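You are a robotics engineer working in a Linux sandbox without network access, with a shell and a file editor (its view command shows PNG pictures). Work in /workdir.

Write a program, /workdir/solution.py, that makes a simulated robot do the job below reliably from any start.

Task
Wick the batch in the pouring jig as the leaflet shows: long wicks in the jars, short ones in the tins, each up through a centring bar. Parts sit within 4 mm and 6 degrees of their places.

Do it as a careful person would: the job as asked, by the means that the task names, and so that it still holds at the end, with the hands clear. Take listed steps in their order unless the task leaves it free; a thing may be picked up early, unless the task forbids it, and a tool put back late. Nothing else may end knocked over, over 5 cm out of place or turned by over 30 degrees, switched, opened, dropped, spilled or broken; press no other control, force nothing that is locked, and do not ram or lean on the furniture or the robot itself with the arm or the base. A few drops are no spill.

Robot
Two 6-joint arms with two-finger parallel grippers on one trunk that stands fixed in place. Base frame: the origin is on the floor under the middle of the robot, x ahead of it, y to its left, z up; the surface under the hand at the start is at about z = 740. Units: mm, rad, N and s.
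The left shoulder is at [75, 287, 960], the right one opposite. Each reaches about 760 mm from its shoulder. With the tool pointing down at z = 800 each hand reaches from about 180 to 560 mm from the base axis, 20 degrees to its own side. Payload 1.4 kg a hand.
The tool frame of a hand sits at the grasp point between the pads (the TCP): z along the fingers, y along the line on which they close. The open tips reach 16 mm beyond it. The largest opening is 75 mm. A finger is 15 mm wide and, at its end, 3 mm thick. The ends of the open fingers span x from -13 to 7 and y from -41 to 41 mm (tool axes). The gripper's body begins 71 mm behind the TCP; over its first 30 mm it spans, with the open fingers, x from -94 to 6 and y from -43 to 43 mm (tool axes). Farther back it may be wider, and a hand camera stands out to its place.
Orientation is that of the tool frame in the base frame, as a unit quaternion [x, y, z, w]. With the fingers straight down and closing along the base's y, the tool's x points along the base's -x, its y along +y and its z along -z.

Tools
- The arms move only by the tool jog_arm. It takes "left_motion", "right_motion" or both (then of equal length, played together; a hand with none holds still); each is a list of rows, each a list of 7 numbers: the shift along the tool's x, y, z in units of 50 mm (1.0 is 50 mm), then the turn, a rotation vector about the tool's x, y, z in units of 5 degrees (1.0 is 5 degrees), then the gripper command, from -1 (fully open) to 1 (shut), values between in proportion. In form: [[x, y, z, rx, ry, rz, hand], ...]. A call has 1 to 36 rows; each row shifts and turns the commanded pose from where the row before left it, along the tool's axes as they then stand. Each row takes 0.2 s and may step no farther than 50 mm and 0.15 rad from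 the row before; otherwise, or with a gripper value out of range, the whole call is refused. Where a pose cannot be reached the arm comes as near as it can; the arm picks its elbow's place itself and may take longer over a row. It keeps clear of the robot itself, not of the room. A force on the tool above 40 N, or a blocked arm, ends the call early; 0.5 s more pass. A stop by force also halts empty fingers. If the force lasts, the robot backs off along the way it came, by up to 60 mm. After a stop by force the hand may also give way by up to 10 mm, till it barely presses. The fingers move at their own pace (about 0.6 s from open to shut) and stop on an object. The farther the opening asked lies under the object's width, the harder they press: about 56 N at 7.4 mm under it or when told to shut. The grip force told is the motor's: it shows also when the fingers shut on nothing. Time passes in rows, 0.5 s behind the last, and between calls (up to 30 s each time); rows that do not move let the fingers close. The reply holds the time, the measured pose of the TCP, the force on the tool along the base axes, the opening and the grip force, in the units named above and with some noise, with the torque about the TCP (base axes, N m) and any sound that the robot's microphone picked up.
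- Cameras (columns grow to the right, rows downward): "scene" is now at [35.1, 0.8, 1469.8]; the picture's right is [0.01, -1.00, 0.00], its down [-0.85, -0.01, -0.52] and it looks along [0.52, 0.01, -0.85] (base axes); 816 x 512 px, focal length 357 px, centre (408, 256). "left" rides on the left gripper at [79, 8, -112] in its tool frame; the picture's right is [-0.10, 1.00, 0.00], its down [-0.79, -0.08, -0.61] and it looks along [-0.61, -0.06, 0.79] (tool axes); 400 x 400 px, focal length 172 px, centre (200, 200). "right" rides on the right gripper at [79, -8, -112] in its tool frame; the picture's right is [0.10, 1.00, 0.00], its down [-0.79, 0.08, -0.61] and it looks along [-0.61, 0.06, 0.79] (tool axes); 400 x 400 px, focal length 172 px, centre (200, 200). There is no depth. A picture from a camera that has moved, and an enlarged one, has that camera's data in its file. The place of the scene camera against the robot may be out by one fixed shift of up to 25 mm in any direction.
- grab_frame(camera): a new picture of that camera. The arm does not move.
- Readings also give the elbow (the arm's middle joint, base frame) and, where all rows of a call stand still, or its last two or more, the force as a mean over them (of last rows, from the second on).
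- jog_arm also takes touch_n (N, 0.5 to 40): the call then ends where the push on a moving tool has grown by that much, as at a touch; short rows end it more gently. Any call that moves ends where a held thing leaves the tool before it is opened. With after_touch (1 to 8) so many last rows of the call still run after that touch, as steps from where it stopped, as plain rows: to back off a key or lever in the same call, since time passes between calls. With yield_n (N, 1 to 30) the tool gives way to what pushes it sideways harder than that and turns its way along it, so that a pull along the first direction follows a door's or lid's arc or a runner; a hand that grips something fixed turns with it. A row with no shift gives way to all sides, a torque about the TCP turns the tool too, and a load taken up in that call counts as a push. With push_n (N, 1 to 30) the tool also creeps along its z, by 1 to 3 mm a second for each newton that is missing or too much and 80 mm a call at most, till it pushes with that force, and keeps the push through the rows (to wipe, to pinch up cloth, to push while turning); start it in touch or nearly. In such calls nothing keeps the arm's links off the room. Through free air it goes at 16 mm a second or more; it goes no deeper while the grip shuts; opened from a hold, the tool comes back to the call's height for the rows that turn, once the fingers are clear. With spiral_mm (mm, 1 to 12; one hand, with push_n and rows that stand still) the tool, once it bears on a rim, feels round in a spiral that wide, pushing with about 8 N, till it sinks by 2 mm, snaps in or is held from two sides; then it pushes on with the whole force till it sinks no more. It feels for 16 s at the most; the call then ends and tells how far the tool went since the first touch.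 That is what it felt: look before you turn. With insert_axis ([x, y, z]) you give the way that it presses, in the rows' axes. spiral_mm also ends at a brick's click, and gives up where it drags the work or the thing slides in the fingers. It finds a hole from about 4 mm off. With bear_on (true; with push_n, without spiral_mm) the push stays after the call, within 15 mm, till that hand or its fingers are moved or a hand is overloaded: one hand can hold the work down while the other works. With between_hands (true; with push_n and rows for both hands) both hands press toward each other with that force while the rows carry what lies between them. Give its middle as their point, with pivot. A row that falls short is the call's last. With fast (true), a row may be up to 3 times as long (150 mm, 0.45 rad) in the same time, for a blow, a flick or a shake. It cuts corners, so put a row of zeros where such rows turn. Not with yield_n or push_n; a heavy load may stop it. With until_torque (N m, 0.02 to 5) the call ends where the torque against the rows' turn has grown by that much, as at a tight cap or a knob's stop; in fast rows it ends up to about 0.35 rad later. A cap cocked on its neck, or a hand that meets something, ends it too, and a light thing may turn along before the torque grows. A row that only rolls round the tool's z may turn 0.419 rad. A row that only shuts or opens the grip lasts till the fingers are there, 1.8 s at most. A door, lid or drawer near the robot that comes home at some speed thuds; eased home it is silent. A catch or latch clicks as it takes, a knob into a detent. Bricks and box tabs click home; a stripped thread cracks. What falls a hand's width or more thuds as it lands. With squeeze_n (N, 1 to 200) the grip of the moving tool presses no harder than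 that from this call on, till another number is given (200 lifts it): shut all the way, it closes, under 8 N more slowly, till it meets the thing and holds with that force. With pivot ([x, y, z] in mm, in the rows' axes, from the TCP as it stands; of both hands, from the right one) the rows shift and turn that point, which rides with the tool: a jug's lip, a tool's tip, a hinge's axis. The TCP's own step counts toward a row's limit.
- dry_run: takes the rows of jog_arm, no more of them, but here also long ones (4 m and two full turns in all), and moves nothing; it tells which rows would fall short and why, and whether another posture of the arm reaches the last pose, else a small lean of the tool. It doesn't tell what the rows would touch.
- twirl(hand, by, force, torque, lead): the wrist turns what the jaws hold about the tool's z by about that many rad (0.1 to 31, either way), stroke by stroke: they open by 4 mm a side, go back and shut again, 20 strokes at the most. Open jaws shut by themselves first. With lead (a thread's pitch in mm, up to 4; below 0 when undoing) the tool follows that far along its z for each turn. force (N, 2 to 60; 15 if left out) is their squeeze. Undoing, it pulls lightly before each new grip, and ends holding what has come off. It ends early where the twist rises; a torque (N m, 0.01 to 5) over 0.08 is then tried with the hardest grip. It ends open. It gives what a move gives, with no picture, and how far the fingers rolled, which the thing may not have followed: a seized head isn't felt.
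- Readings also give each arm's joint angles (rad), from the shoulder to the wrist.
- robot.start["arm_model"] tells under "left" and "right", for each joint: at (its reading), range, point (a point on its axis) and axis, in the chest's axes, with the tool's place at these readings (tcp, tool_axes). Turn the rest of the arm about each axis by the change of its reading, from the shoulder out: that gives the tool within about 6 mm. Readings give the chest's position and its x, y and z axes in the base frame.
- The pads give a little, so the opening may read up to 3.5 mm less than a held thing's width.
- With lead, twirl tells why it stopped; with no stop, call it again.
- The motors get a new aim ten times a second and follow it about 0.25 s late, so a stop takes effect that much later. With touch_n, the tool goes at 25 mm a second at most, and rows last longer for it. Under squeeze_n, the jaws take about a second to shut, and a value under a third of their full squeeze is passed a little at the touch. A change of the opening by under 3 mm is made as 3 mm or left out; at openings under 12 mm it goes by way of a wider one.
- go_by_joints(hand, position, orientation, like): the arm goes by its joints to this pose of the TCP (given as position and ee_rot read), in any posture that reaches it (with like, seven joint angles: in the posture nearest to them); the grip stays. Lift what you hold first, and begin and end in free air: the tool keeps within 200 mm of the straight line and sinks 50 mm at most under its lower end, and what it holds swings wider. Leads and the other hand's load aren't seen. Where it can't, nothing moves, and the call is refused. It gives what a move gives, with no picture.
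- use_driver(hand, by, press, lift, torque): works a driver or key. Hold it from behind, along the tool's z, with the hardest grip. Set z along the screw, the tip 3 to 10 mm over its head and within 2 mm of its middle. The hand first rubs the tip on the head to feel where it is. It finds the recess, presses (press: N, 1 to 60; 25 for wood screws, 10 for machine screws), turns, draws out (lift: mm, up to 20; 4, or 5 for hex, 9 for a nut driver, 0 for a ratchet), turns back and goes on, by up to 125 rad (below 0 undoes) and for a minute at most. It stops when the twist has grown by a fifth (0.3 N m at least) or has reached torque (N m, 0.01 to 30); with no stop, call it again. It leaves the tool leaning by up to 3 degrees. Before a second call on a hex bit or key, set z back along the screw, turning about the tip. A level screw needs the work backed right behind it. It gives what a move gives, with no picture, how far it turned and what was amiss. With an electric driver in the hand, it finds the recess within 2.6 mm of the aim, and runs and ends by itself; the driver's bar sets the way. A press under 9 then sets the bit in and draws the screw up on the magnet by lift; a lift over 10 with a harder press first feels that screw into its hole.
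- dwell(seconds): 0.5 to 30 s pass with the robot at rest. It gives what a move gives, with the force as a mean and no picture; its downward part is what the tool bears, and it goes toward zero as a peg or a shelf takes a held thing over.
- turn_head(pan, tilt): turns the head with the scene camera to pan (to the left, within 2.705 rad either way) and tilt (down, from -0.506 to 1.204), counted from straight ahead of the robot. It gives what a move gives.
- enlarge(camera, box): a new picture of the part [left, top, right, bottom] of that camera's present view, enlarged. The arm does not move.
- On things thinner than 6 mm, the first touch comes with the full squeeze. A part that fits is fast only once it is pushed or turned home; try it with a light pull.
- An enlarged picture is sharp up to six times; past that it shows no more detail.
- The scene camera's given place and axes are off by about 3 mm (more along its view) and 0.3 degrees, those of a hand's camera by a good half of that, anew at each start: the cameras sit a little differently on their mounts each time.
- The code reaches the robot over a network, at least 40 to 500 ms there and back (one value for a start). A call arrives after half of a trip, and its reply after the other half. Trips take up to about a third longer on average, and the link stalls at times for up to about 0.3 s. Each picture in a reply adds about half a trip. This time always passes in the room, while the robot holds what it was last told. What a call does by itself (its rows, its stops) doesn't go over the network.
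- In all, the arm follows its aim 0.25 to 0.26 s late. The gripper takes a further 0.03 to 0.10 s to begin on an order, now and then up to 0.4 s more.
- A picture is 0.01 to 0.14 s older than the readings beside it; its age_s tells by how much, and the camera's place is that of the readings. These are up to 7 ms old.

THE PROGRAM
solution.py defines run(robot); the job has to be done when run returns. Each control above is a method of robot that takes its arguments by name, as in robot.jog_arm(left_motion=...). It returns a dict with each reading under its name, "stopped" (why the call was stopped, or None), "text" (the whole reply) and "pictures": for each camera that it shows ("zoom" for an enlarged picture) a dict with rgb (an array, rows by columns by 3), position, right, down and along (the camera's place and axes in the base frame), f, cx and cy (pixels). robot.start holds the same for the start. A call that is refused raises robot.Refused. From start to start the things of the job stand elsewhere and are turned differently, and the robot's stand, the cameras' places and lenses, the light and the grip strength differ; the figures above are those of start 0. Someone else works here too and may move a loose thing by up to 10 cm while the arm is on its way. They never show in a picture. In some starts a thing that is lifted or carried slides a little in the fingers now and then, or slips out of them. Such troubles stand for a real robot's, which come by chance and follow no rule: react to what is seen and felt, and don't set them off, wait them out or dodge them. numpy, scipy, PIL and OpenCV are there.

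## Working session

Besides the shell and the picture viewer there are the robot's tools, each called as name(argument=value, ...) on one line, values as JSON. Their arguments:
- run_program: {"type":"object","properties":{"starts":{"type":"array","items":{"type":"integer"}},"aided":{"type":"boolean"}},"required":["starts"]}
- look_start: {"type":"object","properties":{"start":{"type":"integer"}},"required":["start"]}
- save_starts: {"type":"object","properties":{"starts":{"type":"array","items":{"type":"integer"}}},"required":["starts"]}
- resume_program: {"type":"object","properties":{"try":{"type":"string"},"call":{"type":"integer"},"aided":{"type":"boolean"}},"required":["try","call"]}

Start 0 reads:
t: 0.0
left_position: [253.5, 99.6, 1022.6]
left_ee_rot: [0.004, 1.0, -0.004, -0.001]
left_force: [-0.2, 0.0, 0.2]
left_ft_torque: [0.03, 0.01, 0.0]
left_opening: 75.0
left_gripper_force: 0.1
left_joint angles: [0.696, 0.157, 0.0, 1.487, 1.494, 1.562, 0.691]
left_elbow: [107.0, 261.1, 1220.9]
right_position: [268.6, -454.7, 1009.7]
right_ee_rot: [0.001, 1.0, -0.007, 0.002]
right_force: [1.0, 0.0, -0.6]
right_ft_torque: [-0.01, 0.03, 0.01]
right_opening: 75.0
right_gripper_force: 0.0
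right_joint angles: [-0.545, 0.087, 0.0, 1.614, 1.429, 1.581, -0.543]
right_elbow: [97.1, -321.9, 1223.1]
chest position: [-0.1, -0.2, 960.1]
chest axes: [[1.0, 0.0, 0.0], [0.0, 1.0, 0.0], [0.0, 0.0, 1.0]]
head pan, tilt: [0.01, 1.025]
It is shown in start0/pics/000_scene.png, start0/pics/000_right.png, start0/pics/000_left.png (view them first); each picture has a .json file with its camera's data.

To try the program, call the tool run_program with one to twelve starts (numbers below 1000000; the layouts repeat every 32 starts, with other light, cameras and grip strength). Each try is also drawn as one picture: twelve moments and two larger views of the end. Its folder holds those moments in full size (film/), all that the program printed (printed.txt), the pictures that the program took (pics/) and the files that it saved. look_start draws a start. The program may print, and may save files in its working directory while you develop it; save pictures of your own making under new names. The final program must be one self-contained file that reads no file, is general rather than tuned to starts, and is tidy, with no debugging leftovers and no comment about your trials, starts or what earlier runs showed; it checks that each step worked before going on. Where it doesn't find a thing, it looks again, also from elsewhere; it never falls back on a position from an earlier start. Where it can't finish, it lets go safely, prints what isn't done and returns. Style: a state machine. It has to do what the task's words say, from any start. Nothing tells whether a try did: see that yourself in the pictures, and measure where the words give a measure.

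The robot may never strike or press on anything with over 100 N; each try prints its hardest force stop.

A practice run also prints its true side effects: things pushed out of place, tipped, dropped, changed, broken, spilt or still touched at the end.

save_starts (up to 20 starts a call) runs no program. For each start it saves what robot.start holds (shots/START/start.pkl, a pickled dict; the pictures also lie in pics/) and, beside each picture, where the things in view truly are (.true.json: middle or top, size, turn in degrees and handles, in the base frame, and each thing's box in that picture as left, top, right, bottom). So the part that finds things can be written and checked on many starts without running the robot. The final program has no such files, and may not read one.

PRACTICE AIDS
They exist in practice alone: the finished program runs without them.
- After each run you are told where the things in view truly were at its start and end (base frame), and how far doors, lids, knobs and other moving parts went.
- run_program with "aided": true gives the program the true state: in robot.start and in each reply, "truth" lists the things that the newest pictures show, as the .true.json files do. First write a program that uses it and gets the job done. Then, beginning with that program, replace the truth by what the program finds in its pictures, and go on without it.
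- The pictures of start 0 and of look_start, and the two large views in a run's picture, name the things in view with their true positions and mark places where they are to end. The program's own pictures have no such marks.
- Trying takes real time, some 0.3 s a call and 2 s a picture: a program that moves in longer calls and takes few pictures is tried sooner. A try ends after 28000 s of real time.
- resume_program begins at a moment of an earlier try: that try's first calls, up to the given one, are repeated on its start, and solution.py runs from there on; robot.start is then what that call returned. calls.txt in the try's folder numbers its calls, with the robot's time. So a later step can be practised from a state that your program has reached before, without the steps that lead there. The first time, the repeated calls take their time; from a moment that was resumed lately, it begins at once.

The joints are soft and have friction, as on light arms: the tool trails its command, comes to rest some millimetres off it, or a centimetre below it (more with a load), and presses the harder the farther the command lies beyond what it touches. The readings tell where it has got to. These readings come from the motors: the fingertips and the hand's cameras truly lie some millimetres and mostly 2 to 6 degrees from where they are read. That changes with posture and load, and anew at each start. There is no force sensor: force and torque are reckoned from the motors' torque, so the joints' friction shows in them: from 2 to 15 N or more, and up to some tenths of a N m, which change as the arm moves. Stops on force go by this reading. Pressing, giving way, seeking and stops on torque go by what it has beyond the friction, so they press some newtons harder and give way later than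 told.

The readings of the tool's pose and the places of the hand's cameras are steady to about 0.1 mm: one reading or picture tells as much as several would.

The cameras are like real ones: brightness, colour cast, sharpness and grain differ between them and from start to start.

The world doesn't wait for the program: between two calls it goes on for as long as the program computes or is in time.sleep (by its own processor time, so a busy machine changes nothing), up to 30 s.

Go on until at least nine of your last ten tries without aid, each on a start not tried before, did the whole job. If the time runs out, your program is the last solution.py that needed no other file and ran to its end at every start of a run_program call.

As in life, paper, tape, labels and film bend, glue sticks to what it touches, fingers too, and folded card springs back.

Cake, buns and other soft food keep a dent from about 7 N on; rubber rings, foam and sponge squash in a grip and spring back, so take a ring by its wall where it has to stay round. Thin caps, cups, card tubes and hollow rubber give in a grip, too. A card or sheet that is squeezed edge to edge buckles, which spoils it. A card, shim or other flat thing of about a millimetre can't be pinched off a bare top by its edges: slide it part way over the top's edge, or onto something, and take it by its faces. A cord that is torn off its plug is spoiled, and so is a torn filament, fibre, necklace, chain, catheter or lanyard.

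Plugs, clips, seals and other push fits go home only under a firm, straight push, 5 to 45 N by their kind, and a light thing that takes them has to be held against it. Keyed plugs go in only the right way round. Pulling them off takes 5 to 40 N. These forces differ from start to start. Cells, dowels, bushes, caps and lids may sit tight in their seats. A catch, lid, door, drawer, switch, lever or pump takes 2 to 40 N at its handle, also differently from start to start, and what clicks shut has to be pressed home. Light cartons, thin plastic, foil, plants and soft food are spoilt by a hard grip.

```bash
cd /workdir; ls -laR . | head -50; cat start0/pics/*.json; nproc; free -g; python3 -V
```

```text
.:
total 16
drwxr-xr-x  4 agent agent 4096 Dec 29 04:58 .
drwxr-xr-x 22 root  root  4096 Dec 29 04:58 ..
drwxr-xr-x  2 agent agent 4096 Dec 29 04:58 pics
drwxr-xr-x  3 agent agent 4096 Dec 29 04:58 start0

./pics:
total 8
drwxr-xr-x 2 agent agent 4096 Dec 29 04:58 .
drwxr-xr-x 4 agent agent 4096 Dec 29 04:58 ..

./start0:
total 12
drwxr-xr-x 3 agent agent 4096 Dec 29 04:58 .
drwxr-xr-x 4 agent agent 4096 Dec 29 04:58 ..
drwxr-xr-x 2 agent agent 4096 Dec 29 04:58 pics

./start0/pics:
total 1036
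drwxr-xr-x 2 agent agent   4096 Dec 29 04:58 .
drwxr-xr-x 3 agent agent   4096 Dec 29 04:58 ..
-rw-r--r-- 1 agent agent    198 Jan  1  1970 000_left.json
-rw-r--r-- 1 agent agent 246179 Jan  1  1970 000_left.png
-rw-r--r-- 1 agent agent    197 Jan  1  1970 000_right.json
-rw-r--r-- 1 agent agent 222543 Jan  1  1970 000_right.png
-rw-r--r-- 1 agent agent    191 Jan  1  1970 000_scene.json
-rw-r--r-- 1 agent agent 564271 Jan  1  1970 000_scene.png
{"position": [174.9, 109.1, 1135.4], "right": [0.1042, 0.9945, -0.0104], "down": [0.7884, -0.0763, 0.6104], "along": [0.6063, -0.0718, -0.7921], "f": 172.2, "cx": 200.0, "cy": 200.0, "age_s": 0.034}{"position": [189.5, -460.6, 1122.7], "right": [-0.0949, 0.9953, -0.0148], "down": [0.7853, 0.084, 0.6133], "along": [0.6117, 0.0466, -0.7896], "f": 172.2, "cx": 200.0, "cy": 200.0, "age_s": 0.032}{"position": [35.1, 0.8, 1469.8], "right": [0.0106, -0.9999, 0.0], "down": [-0.854, -0.0091, -0.5202], "along": [0.5202, 0.0055, -0.854], "f": 357.0, "cx": 408.0, "cy": 256.0, "age_s": 0.044}2
               total        used        free      shared  buff/cache   available
Mem:               3           0           3           0           0           3
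Swap:              0           0           0
Python 3.13.15
```

View /workdir/start0/pics/000_scene.png

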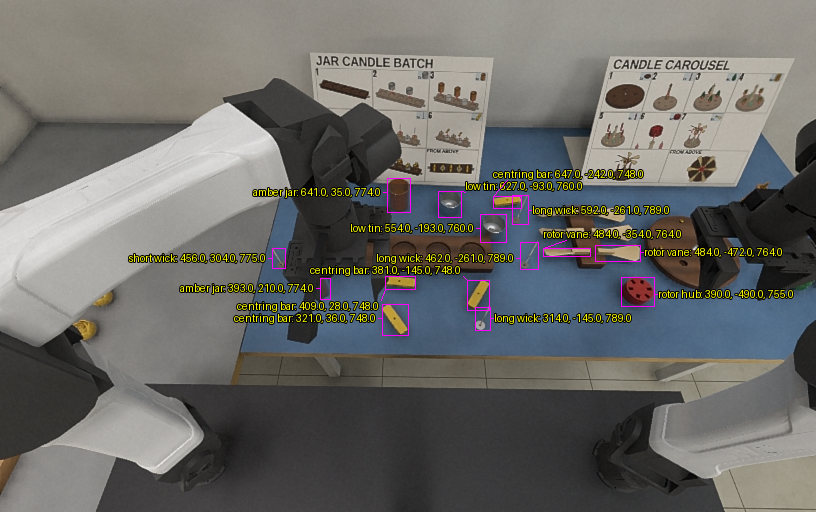

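View /workdir/start0/pics/000_right.png

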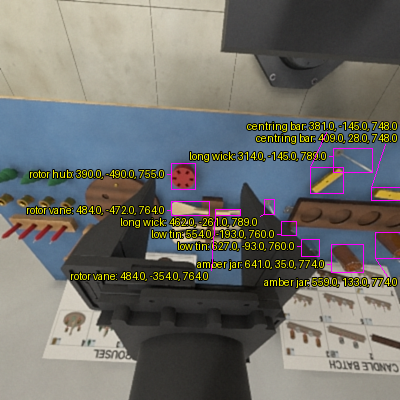

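View /workdir/start0/pics/000_left.png

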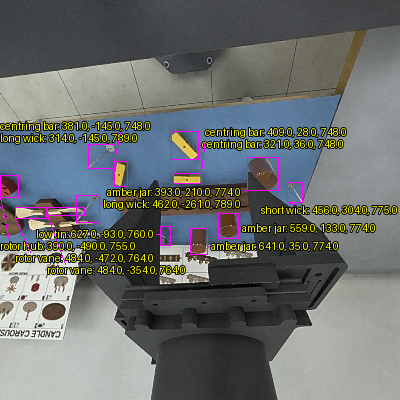

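save_starts(starts=[0,1,2,3,4,5,6,7,8,9,10,11,12,13,14,15,16,17,18,19])

```text
shots/0: start.pkl, pics/000_scene.true.json, pics/000_right.true.json, pics/000_left.true.json
shots/1: start.pkl, pics/000_scene.true.json, pics/000_right.true.json, pics/000_left.true.json
shots/2: start.pkl, pics/000_scene.true.json, pics/000_right.true.json, pics/000_left.true.json
shots/3: start.pkl, pics/000_scene.true.json, pics/000_right.true.json, pics/000_left.true.json
shots/4: start.pkl, pics/000_scene.true.json, pics/000_right.true.json, pics/000_left.true.json
shots/5: start.pkl, pics/000_scene.true.json, pics/000_right.true.json, pics/000_left.true.json
shots/6: start.pkl, pics/000_scene.true.json, pics/000_right.true.json, pics/000_left.true.json
shots/7: start.pkl, pics/000_scene.true.json, pics/000_right.true.json, pics/000_left.true.json
shots/8: start.pkl, pics/000_scene.true.json, pics/000_right.true.json, pics/000_left.true.json
shots/9: start.pkl, pics/000_scene.true.json, pics/000_right.true.json, pics/000_left.true.json
shots/10: start.pkl, pics/000_scene.true.json, pics/000_right.true.json, pics/000_left.true.json
shots/11: start.pkl, pics/000_scene.true.json, pics/000_right.true.json, pics/000_left.true.json
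shots/12: start.pkl, pics/000_scene.true.json, pics/000_right.true.json, pics/000_left.true.json
shots/13: start.pkl, pics/000_scene.true.json, pics/000_right.true.json, pics/000_left.true.json
shots/14: start.pkl, pics/000_scene.true.json, pics/000_right.true.json, pics/000_left.true.json
shots/15: start.pkl, pics/000_scene.true.json, pics/000_right.true.json, pics/000_left.true.json
shots/16: start.pkl, pics/000_scene.true.json, pics/000_right.true.json, pics/000_left.true.json
shots/17: start.pkl, pics/000_scene.true.json, pics/000_right.true.json, pics/000_left.true.json
shots/18: start.pkl, pics/000_scene.true.json, pics/000_right.true.json, pics/000_left.true.json
shots/19: start.pkl, pics/000_scene.true.json, pics/000_right.true.json, pics/000_left.true.json
```

save_starts(starts=[20,21,22,23,24,25,26,27,28,29,30,31])

```text
shots/20: start.pkl, pics/000_scene.true.json, pics/000_right.true.json, pics/000_left.true.json
shots/21: start.pkl, pics/000_scene.true.json, pics/000_right.true.json, pics/000_left.true.json
shots/22: start.pkl, pics/000_scene.true.json, pics/000_right.true.json, pics/000_left.true.json
shots/23: start.pkl, pics/000_scene.true.json, pics/000_right.true.json, pics/000_left.true.json
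shots/24: start.pkl, pics/000_scene.true.json, pics/000_right.true.json, pics/000_left.true.json
shots/25: start.pkl, pics/000_scene.true.json, pics/000_right.true.json, pics/000_left.true.json
shots/26: start.pkl, pics/000_scene.true.json, pics/000_right.true.json, pics/000_left.true.json
shots/27: start.pkl, pics/000_scene.true.json, pics/000_right.true.json, pics/000_left.true.json
shots/28: start.pkl, pics/000_scene.true.json, pics/000_right.true.json, pics/000_left.true.json
shots/29: start.pkl, pics/000_scene.true.json, pics/000_right.true.json, pics/000_left.true.json
shots/30: start.pkl, pics/000_scene.true.json, pics/000_right.true.json, pics/000_left.true.json
shots/31: start.pkl, pics/000_scene.true.json, pics/000_right.true.json, pics/000_left.true.json
```

```bash
cd /workdir; ls -R shots/0; cat shots/0/pics/000_scene.true.json; echo; python3 -c "
import pickle
s=pickle.load(open('shots/0/start.pkl','rb'))
for k,v in s.items():
    if k=='pictures':
        for c,p in v.items(): print(c,{a:(b if a!='rgb' else b.shape) for a,b in p.items()})
    else: print(k,':',v)
"; pip list 2>/dev/null
```

```text
shots/0:
pics
start.pkl

shots/0/pics:
000_left.json
000_left.png
000_left.true.json
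000_right.json
000_right.png
000_right.true.json
000_scene.json
000_scene.png
000_scene.true.json
{"time_s": 0.0, "things": [{"name": "amber jar", "centre": [393.0, 210.0, 774.0], "size": [54.0, 54.0, 68.0], "yaw": 167.0, "tilt": 0, "foot_top_z": [740.0, 808.0], "box": [320, 278, 330, 299]}, {"name": "long wick", "centre": [314.0, -145.0, 789.0], "size": [20.0, 20.0, 98.0], "yaw": -59.0, "tilt": 0, "foot_top_z": [740.0, 838.0], "box": [475, 307, 490, 330]}, {"name": "low tin", "centre": [627.0, -93.0, 760.0], "size": [54.0, 54.0, 40.0], "yaw": 71.0, "tilt": 0, "foot_top_z": [740.0, 780.0], "box": [438, 191, 461, 217]}, {"name": "centring bar", "centre": [321.0, 36.0, 748.0], "size": [70.0, 20.0, 16.0], "yaw": 36.0, "tilt": 0, "foot_top_z": [740.0, 756.0], "box": [382, 304, 408, 335]}, {"name": "amber jar", "centre": [559.0, 133.0, 774.0], "size": [54.0, 54.0, 68.0], "yaw": 13.0, "tilt": 0, "foot_top_z": [740.0, 808.0]}, {"name": "long wick", "centre": [462.0, -261.0, 789.0], "size": [20.0, 20.0, 98.0], "yaw": -61.0, "tilt": 0, "foot_top_z": [740.0, 838.0], "box": [520, 242, 538, 269]}, {"name": "centring bar", "centre": [409.0, 28.0, 748.0], "size": [70.0, 20.0, 16.0], "yaw": -95.0, "tilt": 0, "foot_top_z": [740.0, 756.0], "box": [385, 276, 415, 289]}, {"name": "low tin", "centre": [554.0, -193.0, 760.0], "size": [54.0, 54.0, 40.0], "yaw": 10.0, "tilt": 0, "foot_top_z": [740.0, 780.0], "box": [480, 214, 506, 242]}, {"name": "short wick", "centre": [456.0, 304.0, 775.0], "size": [20.0, 20.0, 70.0], "yaw": -54.0, "tilt": 0, "foot_top_z": [740.0, 810.0], "box": [272, 248, 285, 268]}, {"name": "centring bar", "centre": [381.0, -145.0, 748.0], "size": [70.0, 20.0, 16.0], "yaw": -32.0, "tilt": 0, "foot_top_z": [740.0, 756.0], "box": [467, 280, 489, 310]}, {"name": "amber jar",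 "centre": [641.0, 35.0, 774.0], "size": [54.0, 54.0, 68.0], "yaw": -105.0, "tilt": 0, "foot_top_z": [740.0, 808.0], "box": [387, 178, 410, 212]}, {"name": "long wick", "centre": [592.0, -261.0, 789.0], "size": [20.0, 20.0, 98.0], "yaw": -81.0, "tilt": 0, "foot_top_z": [740.0, 838.0], "box": [512, 195, 528, 224]}, {"name": "centring bar", "centre": [647.0, -242.0, 748.0], "size": [70.0, 20.0, 16.0], "yaw": -79.0, "tilt": 0, "foot_top_z": [740.0, 756.0], "box": [493, 196, 521, 208]}, {"name": "rotor hub", "centre": [390.0, -490.0, 755.0], "size": [56.0, 56.0, 31.0], "yaw": -90.0, "tilt": 0, "foot_top_z": [740.0, 771.0], "box": [621, 277, 654, 306]}, {"name": "rotor vane", "centre": [484.0, -472.0, 764.0], "size": [100.0, 34.0, 30.0], "yaw": -90.0, "tilt": 3, "foot_top_z": [747.0, 782.0], "box": [595, 245, 640, 261]}, {"name": "rotor vane", "centre": [484.0, -354.0, 764.0], "size": [100.0, 34.0, 30.0], "yaw": 90.0, "tilt": 3, "foot_top_z": [747.0, 782.0], "box": [543, 248, 590, 256]}]}
stopped : None
text : t: 0.0
left_position: [253.5, 99.6, 1022.6]
left_ee_rot: [0.004, 1.0, -0.004, -0.001]
left_force: [-0.2, 0.0, 0.2]
left_ft_torque: [0.03, 0.01, 0.0]
left_opening: 75.0
left_gripper_force: 0.1
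left_joint angles: [0.696, 0.157, 0.0, 1.487, 1.494, 1.562, 0.691]
left_elbow: [107.0, 261.1, 1220.9]
right_position: [268.6, -454.7, 1009.7]
right_ee_rot: [0.001, 1.0, -0.007, 0.002]
right_force: [1.0, 0.0, -0.6]
right_ft_torque: [-0.01, 0.03, 0.01]
right_opening: 75.0
right_gripper_force: 0.0
right_joint angles: [-0.545, 0.087, 0.0, 1.614, 1.429, 1.581, -0.543]
right_elbow: [97.1, -321.9, 1223.1]
chest position: [-0.1, -0.2, 960.1]
chest axes: [[1.0, 0.0, 0.0], [0.0, 1.0, 0.0], [0.0, 0.0, 1.0]]
head pan, tilt: [0.01, 1.025]
t : 0.0
left_position : [253.5, 99.6, 1022.6]
left_ee_rot : [0.004, 1.0, -0.004, -0.001]
left_force : [-0.2, 0.0, 0.2]
left_ft_torque : [0.03, 0.01, 0.0]
left_opening : 75.0
left_gripper_force : 0.1
left_joint angles : [0.696, 0.157, 0.0, 1.487, 1.494, 1.562, 0.691]
left_elbow : [107.0, 261.1, 1220.9]
right_position : [268.6, -454.7, 1009.7]
right_ee_rot : [0.001, 1.0, -0.007, 0.002]
right_force : [1.0, 0.0, -0.6]
right_ft_torque : [-0.01, 0.03, 0.01]
right_opening : 75.0
right_gripper_force : 0.0
right_joint angles : [-0.545, 0.087, 0.0, 1.614, 1.429, 1.581, -0.543]
right_elbow : [97.1, -321.9, 1223.1]
chest position : [-0.1, -0.2, 960.1]
chest axes : [[1.0, 0.0, 0.0], [0.0, 1.0, 0.0], [0.0, 0.0, 1.0]]
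head pan, tilt : [0.01, 1.025]
scene {'position': array([3.5100e+01, 8.0000e-01, 1.4698e+03]), 'right': array([ 0.0106, -0.9999,  0.    ]), 'down': array([-0.854 , -0.0091, -0.5202]), 'along': array([ 0.5202,  0.0055, -0.854 ]), 'f': 357.0, 'cx': 408.0, 'cy': 256.0, 'age_s': 0.044, 'rgb': (512, 816, 3)}
right {'position': array([ 189.5, -460.6, 1122.7]), 'right': array([-0.0949,  0.9953, -0.0148]), 'down': array([0.7853, 0.084 , 0.6133]), 'along': array([ 0.6117,  0.0466, -0.7896]), 'f': 172.2, 'cx': 200.0, 'cy': 200.0, 'age_s': 0.032, 'rgb': (400, 400, 3)}
left {'position': array([ 174.9,  109.1, 1135.4]), 'right': array([ 0.1042,  0.9945, -0.0104]), 'down': array([ 0.7884, -0.0763,  0.6104]), 'along': array([ 0.6063, -0.0718, -0.7921]), 'f': 172.2, 'cx': 200.0, 'cy': 200.0, 'age_s': 0.034, 'rgb': (400, 400, 3)}
arm_model : {'left': {'at': [0.69656, 0.15656, 0.0, 1.48737, 1.494, 1.56224, 0.69045], 'range': [[-2.58309, 3.01942], [-1.53589, 2.05949], [0.0, 0.0], [0.03491, 3.05433], [-1.53589, 1.53589], [0.03491, 3.10669], [-2.05949, 2.05949]], 'point': [[60.0, 300.0, -40.9], [75.3, 287.1, 0.0], [75.3, 287.1, 0.0], [106.9, 260.7, 260.8], [297.7, 101.1, 302.7], [328.2, 75.6, 228.9], [297.8, 100.7, 193.4]], 'axis': [[0.0, 0.0, -1.0], [0.6416, 0.767, 0.0], [0.0, 0.0, 0.0], [0.6416, 0.767, 0.0], [0.6416, 0.767, 0.0], [0.767, -0.6416, 0.0037], [0.0026, 0.0089, 1.0]], 'slides': [False, False, False, False, False, False, False], 'tcp': [253.5, 99.8, 62.5], 'tool_axes': [[-1.0, 0.0062, 0.0025], [0.0062, 0.9999, -0.0089], [-0.0026, -0.0089, -1.0]]}, 'right': {'at': [-0.54472, 0.08779, 0.0, 1.6146, 1.4289, 1.5804, -0.5428], 'range': [[-2.58309, 3.01942], [-1.53589, 2.05949], [0.0, 0.0], [0.03491, 3.05433], [-1.53589, 1.53589], [0.03491, 3.10669], [-2.05949, 2.05949]], 'point': [[60.0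, -300.0, -40.9], [77.1, -310.3, 0.0], [77.1, -310.3, 0.0], [96.9, -322.3, 263.0], [311.4, -452.3, 290.3], [345.8, -473.2, 216.7], [312.2, -453.2, 181.0]], 'axis': [[0.0, 0.0, 1.0], [0.5181, 0.8553, 0.0], [0.0, 0.0, 0.0], [0.5181, 0.8553, 0.0], [0.5181, 0.8553, 0.0], [-0.8552, 0.5181, -0.0101], [0.0037, -0.0135, -0.9999]], 'slides': [False, False, False, False, False, False, False], 'tcp': [268.6, -454.8, 49.8], 'tool_axes': [[-1.0, 0.0019, -0.0037], [0.002, 0.9999, -0.0135], [0.0037, -0.0135, -0.9999]]}}
```

```bash
cd /workdir; python3 -c "
import json,glob
for s in range(32):
    T={}
    for c in ['scene','left','right']:
        for t in json.load(open(f'shots/{s}/pics/000_{c}.true.json'))['things']:
            T[(t['name'],tuple(t['centre']))]=t
    print('---',s)
    for k in sorted(T): 
        t=T[k]; print('  ',t['name'],t['centre'],t['size'],t['yaw'],t['tilt'],{a:b for a,b in t.items() if a not in ('name','centre','size','yaw','tilt','box')})
" | head -150; python3 -c "
import cv2,scipy,numpy,PIL; print(cv2.__version__,scipy.__version__,numpy.__version__,PIL.__version__)"; python3 -c "import torch"; python3 -c "import mujoco"; python3 -c "import matplotlib"; which gcc g++ cc clang
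```

```text
--- 0
   amber jar [393.0, 210.0, 774.0] [54.0, 54.0, 68.0] 167.0 0 {'foot_top_z': [740.0, 808.0]}
   amber jar [559.0, 133.0, 774.0] [54.0, 54.0, 68.0] 13.0 0 {'foot_top_z': [740.0, 808.0]}
   amber jar [641.0, 35.0, 774.0] [54.0, 54.0, 68.0] -105.0 0 {'foot_top_z': [740.0, 808.0]}
   centring bar [321.0, 36.0, 748.0] [70.0, 20.0, 16.0] 36.0 0 {'foot_top_z': [740.0, 756.0]}
   centring bar [381.0, -145.0, 748.0] [70.0, 20.0, 16.0] -32.0 0 {'foot_top_z': [740.0, 756.0]}
   centring bar [409.0, 28.0, 748.0] [70.0, 20.0, 16.0] -95.0 0 {'foot_top_z': [740.0, 756.0]}
   centring bar [647.0, -242.0, 748.0] [70.0, 20.0, 16.0] -79.0 0 {'foot_top_z': [740.0, 756.0]}
   long wick [314.0, -145.0, 789.0] [20.0, 20.0, 98.0] -59.0 0 {'foot_top_z': [740.0, 838.0]}
   long wick [462.0, -261.0, 789.0] [20.0, 20.0, 98.0] -61.0 0 {'foot_top_z': [740.0, 838.0]}
   long wick [592.0, -261.0, 789.0] [20.0, 20.0, 98.0] -81.0 0 {'foot_top_z': [740.0, 838.0]}
   low tin [554.0, -193.0, 760.0] [54.0, 54.0, 40.0] 10.0 0 {'foot_top_z': [740.0, 780.0]}
   low tin [627.0, -93.0, 760.0] [54.0, 54.0, 40.0] 71.0 0 {'foot_top_z': [740.0, 780.0]}
   rotor hub [390.0, -490.0, 755.0] [56.0, 56.0, 31.0] -90.0 0 {'foot_top_z': [740.0, 771.0]}
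   rotor vane [484.0, -472.0, 764.0] [100.0, 34.0, 30.0] -90.0 3 {'foot_top_z': [747.0, 782.0]}
   rotor vane [484.0, -354.0, 764.0] [100.0, 34.0, 30.0] 90.0 3 {'foot_top_z': [747.0, 782.0]}
   short wick [456.0, 304.0, 775.0] [20.0, 20.0, 70.0] -54.0 0 {'foot_top_z': [740.0, 810.0]}
--- 1
   amber jar [268.0, 158.0, 774.0] [54.0, 54.0, 68.0] 178.0 0 {'foot_top_z': [740.0, 808.0]}
   amber jar [513.0, 187.0, 774.0] [54.0, 54.0, 68.0] -52.0 0 {'foot_top_z': [740.0, 808.0]}
   amber jar [526.0, -71.0, 774.0] [54.0, 54.0, 68.0] -90.0 0 {'foot_top_z': [740.0, 808.0]}
   centring bar [262.0, 24.0, 748.0] [70.0, 20.0, 16.0] 171.0 0 {'foot_top_z': [740.0, 756.0]}
   centring bar [295.0, -264.0, 748.0] [70.0, 20.0, 16.0] -83.0 0 {'foot_top_z': [740.0, 756.0]}
   centring bar [311.0, -107.0, 748.0] [70.0, 20.0, 16.0] 68.0 0 {'foot_top_z': [740.0, 756.0]}
   centring bar [337.0, -30.0, 748.0] [70.0, 20.0, 16.0] -22.0 0 {'foot_top_z': [740.0, 756.0]}
   centring bar [592.0, 62.0, 748.0] [70.0, 20.0, 16.0] 5.0 0 {'foot_top_z': [740.0, 756.0]}
   long wick [380.0, -293.0, 789.0] [20.0, 20.0, 98.0] -94.0 0 {'foot_top_z': [740.0, 838.0]}
   long wick [418.0, -310.0, 789.0] [20.0, 20.0, 98.0] -100.0 0 {'foot_top_z': [740.0, 838.0]}
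   long wick [563.0, -308.0, 789.0] [20.0, 20.0, 98.0] -65.0 0 {'foot_top_z': [740.0, 838.0]}
   low tin [512.0, -196.0, 760.0] [54.0, 54.0, 40.0] 16.0 0 {'foot_top_z': [740.0, 780.0]}
   low tin [597.0, -230.0, 760.0] [54.0, 54.0, 40.0] -84.0 0 {'foot_top_z': [740.0, 780.0]}
   rotor vane [434.0, -404.0, 764.0] [100.0, 34.0, 30.0] 90.0 3 {'foot_top_z': [747.0, 782.0]}
   short wick [328.0, 228.0, 775.0] [20.0, 20.0, 70.0] 85.0 0 {'foot_top_z': [740.0, 810.0]}
   short wick [533.0, 20.0, 775.0] [20.0, 20.0, 70.0] 4.0 0 {'foot_top_z': [740.0, 810.0]}
--- 2
   amber jar [234.0, 282.0, 774.0] [54.0, 54.0, 68.0] 168.0 0 {'foot_top_z': [740.0, 808.0]}
   amber jar [475.0, 27.0, 774.0] [54.0, 54.0, 68.0] -5.0 0 {'foot_top_z': [740.0, 808.0]}
   amber jar [533.0, 222.0, 774.0] [54.0, 54.0, 68.0] 61.0 0 {'foot_top_z': [740.0, 808.0]}
   centring bar [232.0, -291.0, 748.0] [70.0, 20.0, 16.0] 73.0 0 {'foot_top_z': [740.0, 756.0]}
   centring bar [248.0, -7.0, 748.0] [70.0, 20.0, 16.0] -113.0 0 {'foot_top_z': [740.0, 756.0]}
   centring bar [260.0, 109.0, 748.0] [70.0, 20.0, 16.0] -83.0 0 {'foot_top_z': [740.0, 756.0]}
   centring bar [329.0, -41.0, 748.0] [70.0, 20.0, 16.0] -90.0 0 {'foot_top_z': [740.0, 756.0]}
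   centring bar [548.0, -66.0, 748.0] [70.0, 20.0, 16.0] 104.0 0 {'foot_top_z': [740.0, 756.0]}
   long wick [313.0, -283.0, 789.0] [20.0, 20.0, 98.0] -84.0 0 {'foot_top_z': [740.0, 838.0]}
   long wick [333.0, -244.0, 789.0] [20.0, 20.0, 98.0] -80.0 0 {'foot_top_z': [740.0, 838.0]}
   long wick [531.0, -248.0, 789.0] [20.0, 20.0, 98.0] -71.0 0 {'foot_top_z': [740.0, 838.0]}
   low tin [236.0, -146.0, 760.0] [54.0, 54.0, 40.0] -133.0 0 {'foot_top_z': [740.0, 780.0]}
   low tin [515.0, -169.0, 760.0] [54.0, 54.0, 40.0] 87.0 0 {'foot_top_z': [740.0, 780.0]}
   rotor vane [384.0, -354.0, 764.0] [100.0, 34.0, 30.0] 90.0 3 {'foot_top_z': [747.0, 782.0]}
   short wick [499.0, 286.0, 775.0] [20.0, 20.0, 70.0] -108.0 0 {'foot_top_z': [740.0, 810.0]}
   short wick [562.0, 91.0, 775.0] [20.0, 20.0, 70.0] -172.0 0 {'foot_top_z': [740.0, 810.0]}
--- 3
   amber jar [304.0, 378.0, 774.0] [54.0, 54.0, 68.0] 97.0 0 {'foot_top_z': [740.0, 808.0]}
   amber jar [518.0, 171.0, 774.0] [54.0, 54.0, 68.0] -86.0 0 {'foot_top_z': [740.0, 808.0]}
   amber jar [525.0, 355.0, 774.0] [54.0, 54.0, 68.0] 177.0 0 {'foot_top_z': [740.0, 808.0]}
   centring bar [272.0, -36.0, 748.0] [70.0, 20.0, 16.0] -89.0 0 {'foot_top_z': [740.0, 756.0]}
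   centring bar [289.0, 170.0, 748.0] [70.0, 20.0, 16.0] 20.0 0 {'foot_top_z': [740.0, 756.0]}
   centring bar [295.0, 46.0, 748.0] [70.0, 20.0, 16.0] -32.0 0 {'foot_top_z': [740.0, 756.0]}
   centring bar [582.0, 65.0, 748.0] [70.0, 20.0, 16.0] -173.0 0 {'foot_top_z': [740.0, 756.0]}
   centring bar [586.0, 154.0, 748.0] [70.0, 20.0, 16.0] -70.0 0 {'foot_top_z': [740.0, 756.0]}
   long wick [377.0, -192.0, 789.0] [20.0, 20.0, 98.0] -88.0 0 {'foot_top_z': [740.0, 838.0]}
   long wick [384.0, -124.0, 789.0] [20.0, 20.0, 98.0] -121.0 0 {'foot_top_z': [740.0, 838.0]}
   long wick [504.0, -83.0, 789.0] [20.0, 20.0, 98.0] -90.0 0 {'foot_top_z': [740.0, 838.0]}
   low tin [615.0, -91.0, 760.0] [54.0, 54.0, 40.0] 108.0 0 {'foot_top_z': [740.0, 780.0]}
   low tin [615.0, 246.0, 760.0] [54.0, 54.0, 40.0] 14.0 0 {'foot_top_z': [740.0, 780.0]}
   rotor hub [340.0, -390.0, 755.0] [56.0, 56.0, 31.0] -90.0 0 {'foot_top_z': [740.0, 771.0]}
   short wick [353.0, 225.0, 775.0] [20.0, 20.0, 70.0] -60.0 0 {'foot_top_z': [740.0, 810.0]}
   short wick [525.0, 104.0, 775.0] [20.0, 20.0, 70.0] -92.0 0 {'foot_top_z': [740.0, 810.0]}
--- 4
   amber jar [267.0, 287.0, 774.0] [54.0, 54.0, 68.0] 50.0 0 {'foot_top_z': [740.0, 808.0]}
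   amber jar [483.0, 254.0, 774.0] [54.0, 54.0, 68.0] 31.0 0 {'foot_top_z': [740.0, 808.0]}
   amber jar [524.0, 5.0, 774.0] [54.0, 54.0, 68.0] 28.0 0 {'foot_top_z': [740.0, 808.0]}
   centring bar [237.0, 98.0, 748.0] [70.0, 20.0, 16.0] -7.0 0 {'foot_top_z': [740.0, 756.0]}
   centring bar [240.0, -163.0, 748.0] [70.0, 20.0, 16.0] -78.0 0 {'foot_top_z': [740.0, 756.0]}
   centring bar [240.0, 151.0, 748.0] [70.0, 20.0, 16.0] 20.0 0 {'foot_top_z': [740.0, 756.0]}
   centring bar [251.0, -58.0, 748.0] [70.0, 20.0, 16.0] -28.0 0 {'foot_top_z': [740.0, 756.0]}
   centring bar [293.0, 19.0, 748.0] [70.0, 20.0, 16.0] -73.0 0 {'foot_top_z': [740.0, 756.0]}
   leaflet [694.0, 99.0, 873.0] [420.0, 193.0, 265.0] -94.0 0 {'foot_top_z': [740.0, 1005.0]}
   long wick [290.0, -267.0, 789.0] [20.0, 20.0, 98.0] -91.0 0 {'foot_top_z': [740.0, 838.0]}
   long wick [307.0, -122.0, 789.0] [20.0, 20.0, 98.0] -112.0 0 {'foot_top_z': [740.0, 838.0]}
   long wick [448.0, -257.0, 789.0] [20.0, 20.0, 98.0] -78.0 0 {'foot_top_z': [740.0, 838.0]}
   low tin [466.0, -88.0, 760.0] [54.0, 54.0, 40.0] -27.0 0 {'foot_top_z': [740.0, 780.0]}
   low tin [558.0, -205.0, 760.0] [54.0, 54.0, 40.0] 119.0 0 {'foot_top_z': [740.0, 780.0]}
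   short wick [486.0, 165.0, 775.0] [20.0, 20.0, 70.0] 159.0 0 {'foot_top_z': [740.0, 810.0]}
   short wick [534.0, 324.0, 775.0] [20.0, 20.0, 70.0] -69.0 0 {'foot_top_z': [740.0, 810.0]}
--- 5
   amber jar [334.0, 377.0, 774.0] [54.0, 54.0, 68.0] 17.0 0 {'foot_top_z': [740.0, 808.0]}
   amber jar [512.0, 305.0, 774.0] [54.0, 54.0, 68.0] 154.0 0 {'foot_top_z': [740.0, 808.0]}
   amber jar [516.0, 120.0, 774.0] [54.0, 54.0, 68.0] -97.0 0 {'foot_top_z': [740.0, 808.0]}
   centring bar [274.0, 210.0, 748.0] [70.0, 20.0, 16.0] 121.0 0 {'foot_top_z': [740.0, 756.0]}
   centring bar [333.0, 45.0, 748.0] [70.0, 20.0, 16.0] -12.0 0 {'foot_top_z': [740.0, 756.0]}
   centring bar [335.0, 282.0, 748.0] [70.0, 20.0, 16.0] -11.0 0 {'foot_top_z': [740.0, 756.0]}
   centring bar [338.0, -36.0, 748.0] [70.0, 20.0, 16.0] 36.0 0 {'foot_top_z': [740.0, 756.0]}
   centring bar [340.0, 129.0, 748.0] [70.0, 20.0, 16.0] -29.0 0 {'foot_top_z': [740.0, 756.0]}
   long wick [298.0, -115.0, 789.0] [20.0, 20.0, 98.0] -103.0 0 {'foot_top_z': [740.0, 838.0]}
   long wick [358.0, -144.0, 789.0] [20.0, 20.0, 98.0] -53.0 0 {'foot_top_z': [740.0, 838.0]}
   long wick [453.0, -165.0, 789.0] [20.0, 20.0, 98.0] -87.0 0 {'foot_top_z': [740.0, 838.0]}
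   low tin [540.0, -61.0, 760.0] [54.0, 54.0, 40.0] -82.0 0 {'foot_top_z': [740.0, 780.0]}
   low tin [593.0, 24.0, 760.0] [54.0, 54.0, 40.0] -90.0 0 {'foot_top_z': [740.0, 780.0]}
   rotor vane [434.0, -254.0, 764.0] [100.0, 34.0, 30.0] 90.0 3 {'foot_top_z': [747.0, 782.0]}
   short wick [552.0, 417.0, 775.0] [20.0, 20.0, 70.0] -87.0 0 {'foot_top_z': [740.0, 810.0]}
   short wick [615.0, 264.0, 775.0] [20.0, 20.0, 70.0] -105.0 0 {'foot_top_z': [740.0, 810.0]}
--- 6
   amber jar [513.0, 373.0, 774.0] [54.0, 54.0, 68.0] -115.0 0 {'foot_top_z': [740.0, 808.0]}
   amber jar [541.0, 244.0, 774.0] [54.0, 54.0, 68.0] -85.0 0 {'foot_top_z': [740.0, 808.0]}
   amber jar [545.0, 170.0, 774.0] [54.0, 54.0, 68.0] -90.0 0 {'foot_top_z': [740.0, 808.0]}
   centring bar [263.0, 255.0, 748.0] [70.0, 20.0, 16.0] 106.0 0 {'foot_top_z': [740.0, 756.0]}
   centring bar [335.0, 156.0, 748.0] [70.0, 20.0, 16.0] 1.0 0 {'foot_top_z': [740.0, 756.0]}
   centring bar [336.0, -42.0, 748.0] [70.0, 20.0, 16.0] -155.0 0 {'foot_top_z': [740.0, 756.0]}
   centring bar [336.0, 59.0, 748.0] [70.0, 20.0, 16.0] 22.0 0 {'foot_top_z': [740.0, 756.0]}
   long wick [372.0, -145.0, 789.0] [20.0, 20.0, 98.0] -84.0 0 {'foot_top_z': [740.0, 838.0]}
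   long wick [434.0, -92.0, 789.0] [20.0, 20.0, 98.0] -76.0 0 {'foot_top_z': [740.0, 838.0]}
   long wick [528.0, -127.0, 789.0] [20.0, 20.0, 98.0] -86.0 0 {'foot_top_z': [740.0, 838.0]}
   low tin [507.0, -18.0, 760.0] [54.0, 54.0, 40.0] -9.0 0 {'foot_top_z': [740.0, 780.0]}
   low tin [541.0, 65.0, 760.0] [54.0, 54.0, 40.0] -123.0 0 {'foot_top_z': [740.0, 780.0]}
   rotor hub [340.0, -340.0, 755.0] [56.0, 56.0, 31.0] -90.0 0 {'foot_top_z': [740.0, 771.0]}
   rotor vane [434.0, -322.0, 764.0] [100.0, 34.0, 30.0] -90.0 3 {'foot_top_z': [747.0, 782.0]}
   short wick [320.0, 226.0, 775.0] [20.0, 20.0, 70.0] 168.0 0 {'foot_top_z': [740.0, 810.0]}
   short wick [370.0, 264.0, 775.0] [20.0, 20.0, 70.0] -104.0 0 {'foot_top_z': [740.0, 810.0]}
--- 7
   amber jar [408.0, 326.0, 774.0] [54.0, 54.0, 68.0] -152.0 0 {'foot_top_z': [740.0, 808.0]}
   amber jar [547.0, 40.0, 774.0] [54.0, 54.0, 68.0] 149.0 0 {'foot_top_z': [740.0, 808.0]}
   amber jar [557.0, 249.0, 774.0] [54.0, 54.0, 68.0] -171.0 0 {'foot_top_z': [740.0, 808.0]}
   centring bar [257.0, -89.0, 748.0] [70.0, 20.0, 16.0] -116.0 0 {'foot_top_z': [740.0, 756.0]}
   centring bar [286.0, 118.0, 748.0] [70.0, 20.0, 16.0] 83.0 0 {'foot_top_z': [740.0, 756.0]}
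   centring bar [300.0, 292.0, 748.0] [70.0, 20.0, 16.0] -93.0 0 {'foot_top_z': [740.0, 756.0]}
   centring bar [464.0, 225.0, 748.0] [70.0, 20.0, 16.0] -49.0 0 {'foot_top_z': [740.0, 756.0]}
   centring bar [567.0, -198.0, 748.0] [70.0, 20.0, 16.0] -97.0 0 {'foot_top_z': [740.0, 756.0]}
   long wick [285.0, -209.0, 789.0] [20.0, 20.0, 98.0] -67.0 0 {'foot_top_z': [740.0, 838.0]}
   long wick [359.0, -219.0, 789.0] [20.0, 20.0, 98.0] -63.0 0 {'foot_top_z': [740.0, 838.0]}
   long wick [368.0, -175.0, 789.0] [20.0, 20.0, 98.0] -118.0 0 {'foot_top_z': [740.0, 838.0]}
   low tin [497.0, -113.0, 760.0] [54.0, 54.0, 40.0] 12.0 0 {'foot_top_z': [740.0, 780.0]}
   low tin [555.0, 126.0, 760.0] [54.0, 54.0, 40.0] 177.0 0 {'foot_top_z': [740.0, 780.0]}
   rotor vane [384.0, -304.0, 764.0] [100.0, 34.0, 30.0] 90.0 3 {'foot_top_z': [747.0, 782.0]}
   short wick [254.0, 246.0, 775.0] [20.0, 20.0, 70.0] -166.0 0 {'foot_top_z': [740.0, 810.0]}
   short wick [472.0, 104.0, 775.0] [20.0, 20.0, 70.0] 33.0 0 {'foot_top_z': [740.0, 810.0]}
--- 8
   amber jar [436.0, 397.0, 774.0] [54.0, 54.0, 68.0] 165.0 0 {'foot_top_z': [740.0, 808.0]}
   amber jar [508.0, 139.0, 774.0] [54.0, 54.0, 68.0] -67.0 0 {'foot_top_z': [740.0, 808.0]}
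   amber jar [600.0, 142.0, 774.0] [54.0, 54.0, 68.0] -19.0 0 {'foot_top_z': [740.0, 808.0]}
   centring bar [287.0, 58.0, 748.0] [70.0, 20.0, 16.0] 139.0 0 {'foot_top_z': [740.0, 756.0]}
   centring bar [322.0, 172.0, 748.0] [70.0, 20.0, 16.0] -11.0 0 {'foot_top_z': [740.0, 756.0]}
   centring bar [341.0, -42.0, 748.0] [70.0, 20.0, 16.0] -99.0 0 {'foot_top_z': [740.0, 756.0]}
   centring bar [348.0, 256.0, 748.0] [70.0, 20.0, 16.0] 162.0 0 {'foot_top_z': [740.0, 756.0]}
   centring bar [569.0, -83.0, 748.0] [70.0, 20.0, 16.0] -166.0 0 {'foot_top_z': [740.0, 756.0]}
   long wick [231.0, -111.0, 789.0] [20.0, 20.0, 98.0] -89.0 0 {'foot_top_z': [740.0, 838.0]}
   long wick [380.0, -190.0, 789.0] [20.0, 20.0, 98.0] -68.0 0 {'foot_top_z': [740.0, 838.0]}
   long wick [569.0, -209.0, 789.0] [20.0, 20.0, 98.0] -88.0 0 {'foot_top_z': [740.0, 838.0]}
   low tin [253.0, -179.0, 760.0] [54.0, 54.0, 40.0] -93.0 0 {'foot_top_z': [740.0, 780.0]}
   low tin [545.0, 32.0, 760.0] [54.0, 54.0, 40.0] 149.0 0 {'foot_top_z': [740.0, 780.0]}
4.12.0 1.16.1 2.3.5 12.3.0Traceback (most recent call last):
  File "<string>", line 10, in <module>
    t=T[k]; print('  ',t['name'],t['centre'],t['size'],t['yaw'],t['tilt'],{a:b for a,b in t.items() if a not in ('name','centre','size','yaw','tilt','box')})
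            ~~~~~^^^^^^^^^^^^^^^^^^^^^^^^^^^^^^^^^^^^^^^^^^^^^^^^^^^^^^^^^^^^^^^^^^^^^^^^^^^^^^^^^^^^^^^^^^^^^^^^^^^^^^^^^^^^^^^^^^^^^^^^^^^^^^^^^^^^^^^^^^^^
BrokenPipeError: [Errno 32] Broken pipe
Traceback (most recent call last):
  File "<string>", line 1, in <module>
    import torch
ModuleNotFoundError: No module named 'torch'
Traceback (most recent call last):
  File "<string>", line 1, in <module>
    import matplotlib
ModuleNotFoundError: No module named 'matplotlib'
which: no gcc in (/usr/local/sbin:/usr/local/bin:/usr/sbin:/usr/bin:/sbin:/bin)
which: no g++ in (/usr/local/sbin:/usr/local/bin:/usr/sbin:/usr/bin:/sbin:/bin)
which: no cc in (/usr/local/sbin:/usr/local/bin:/usr/sbin:/usr/bin:/sbin:/bin)
which: no clang in (/usr/local/sbin:/usr/local/bin:/usr/sbin:/usr/bin:/sbin:/bin)
```

```bash
cd /workdir; mkdir -p v; python3 -c "
from PIL import Image
for k in range(2):
    W=Image.new('RGB',(816*2,512*3))
    for i in range(6):
        W.paste(Image.open(f'shots/{k*6+i}/pics/000_scene.png'),((i%2)*816,(i//2)*512))
    W.save(f'v/m{k}.png')
"
```

```text
(no output)
```

View /workdir/v/m0.png

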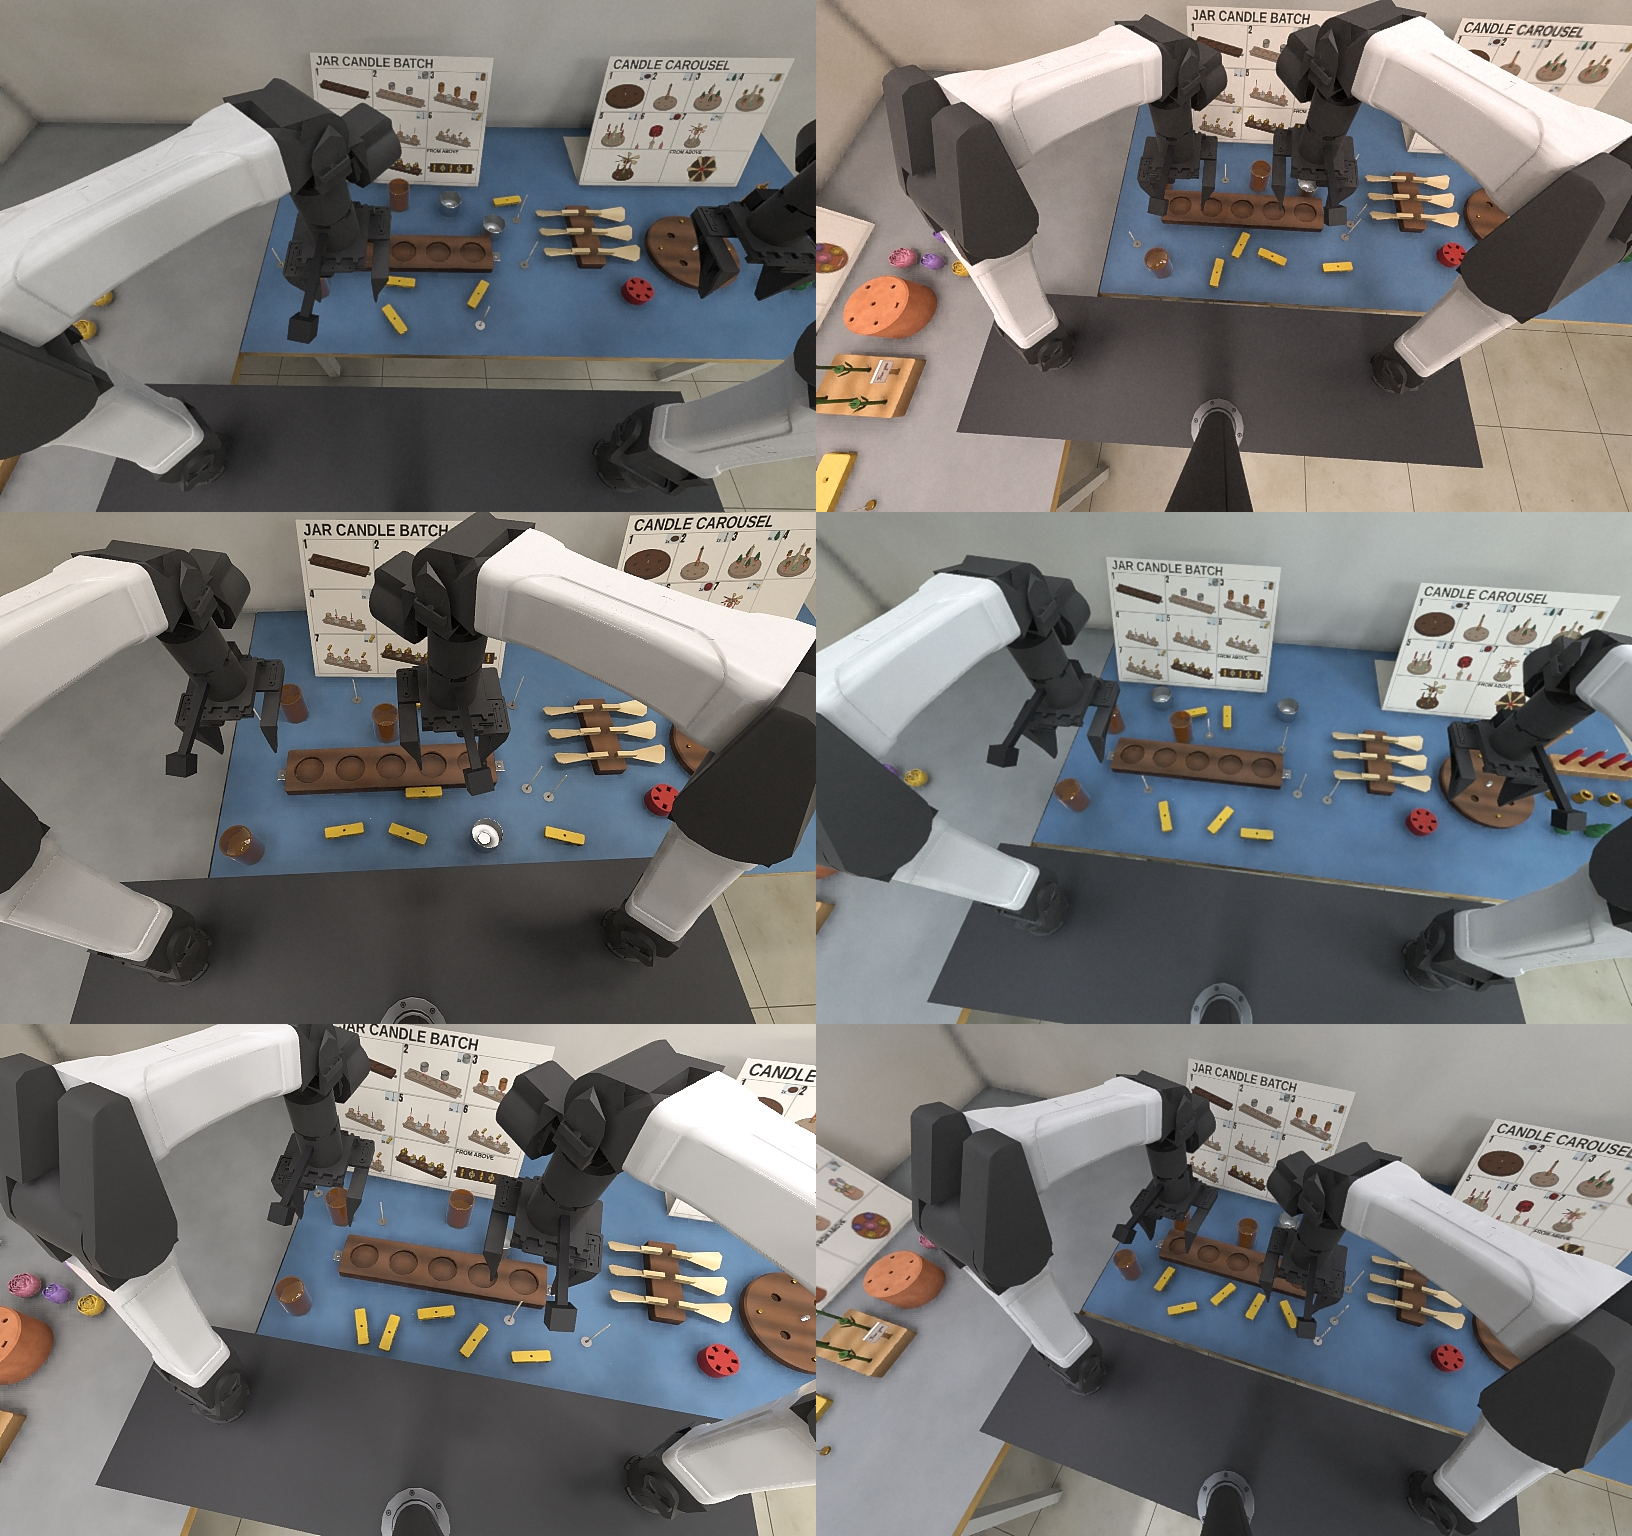

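```bash
cd /workdir; cat > solution.py <<'EOF'
import numpy as np
def run(robot):
    print(robot.start.keys())
    print(robot.start.get('truth'))
    r=robot.go_by_joints(hand='left',position=[150,480,1050],orientation=[0,1,0,0]); print(r['text'])
    r=robot.go_by_joints(hand='right',position=[150,-480,1050],orientation=[0,1,0,0]); print(r['text'])
    r=robot.turn_head(pan=0.0,tilt=0.9); print(r['text']); print(r.keys(), r['pictures'].keys())
    r=robot.grab_frame(camera='scene'); print(r['text']); print(r.get('truth'))
    r=robot.enlarge(camera='scene',box=[300,90,500,240]); print(r['text']); print({k:(v if k!='rgb' else v.shape) for k,v in r['pictures']['zoom'].items()})
    for b in ([305,110,405,170],[395,110,495,170],[305,150,405,240],[395,150,495,240],[300,220,560,400],[370,310,506,395],[290,260,426,345],[420,225,556,310]):
        r=robot.enlarge(camera='scene',box=b); print(r['text']); print({k:(v if k!='rgb' else v.shape) for k,v in r['pictures']['zoom'].items()})
EOF
```

```text
(no output)
```

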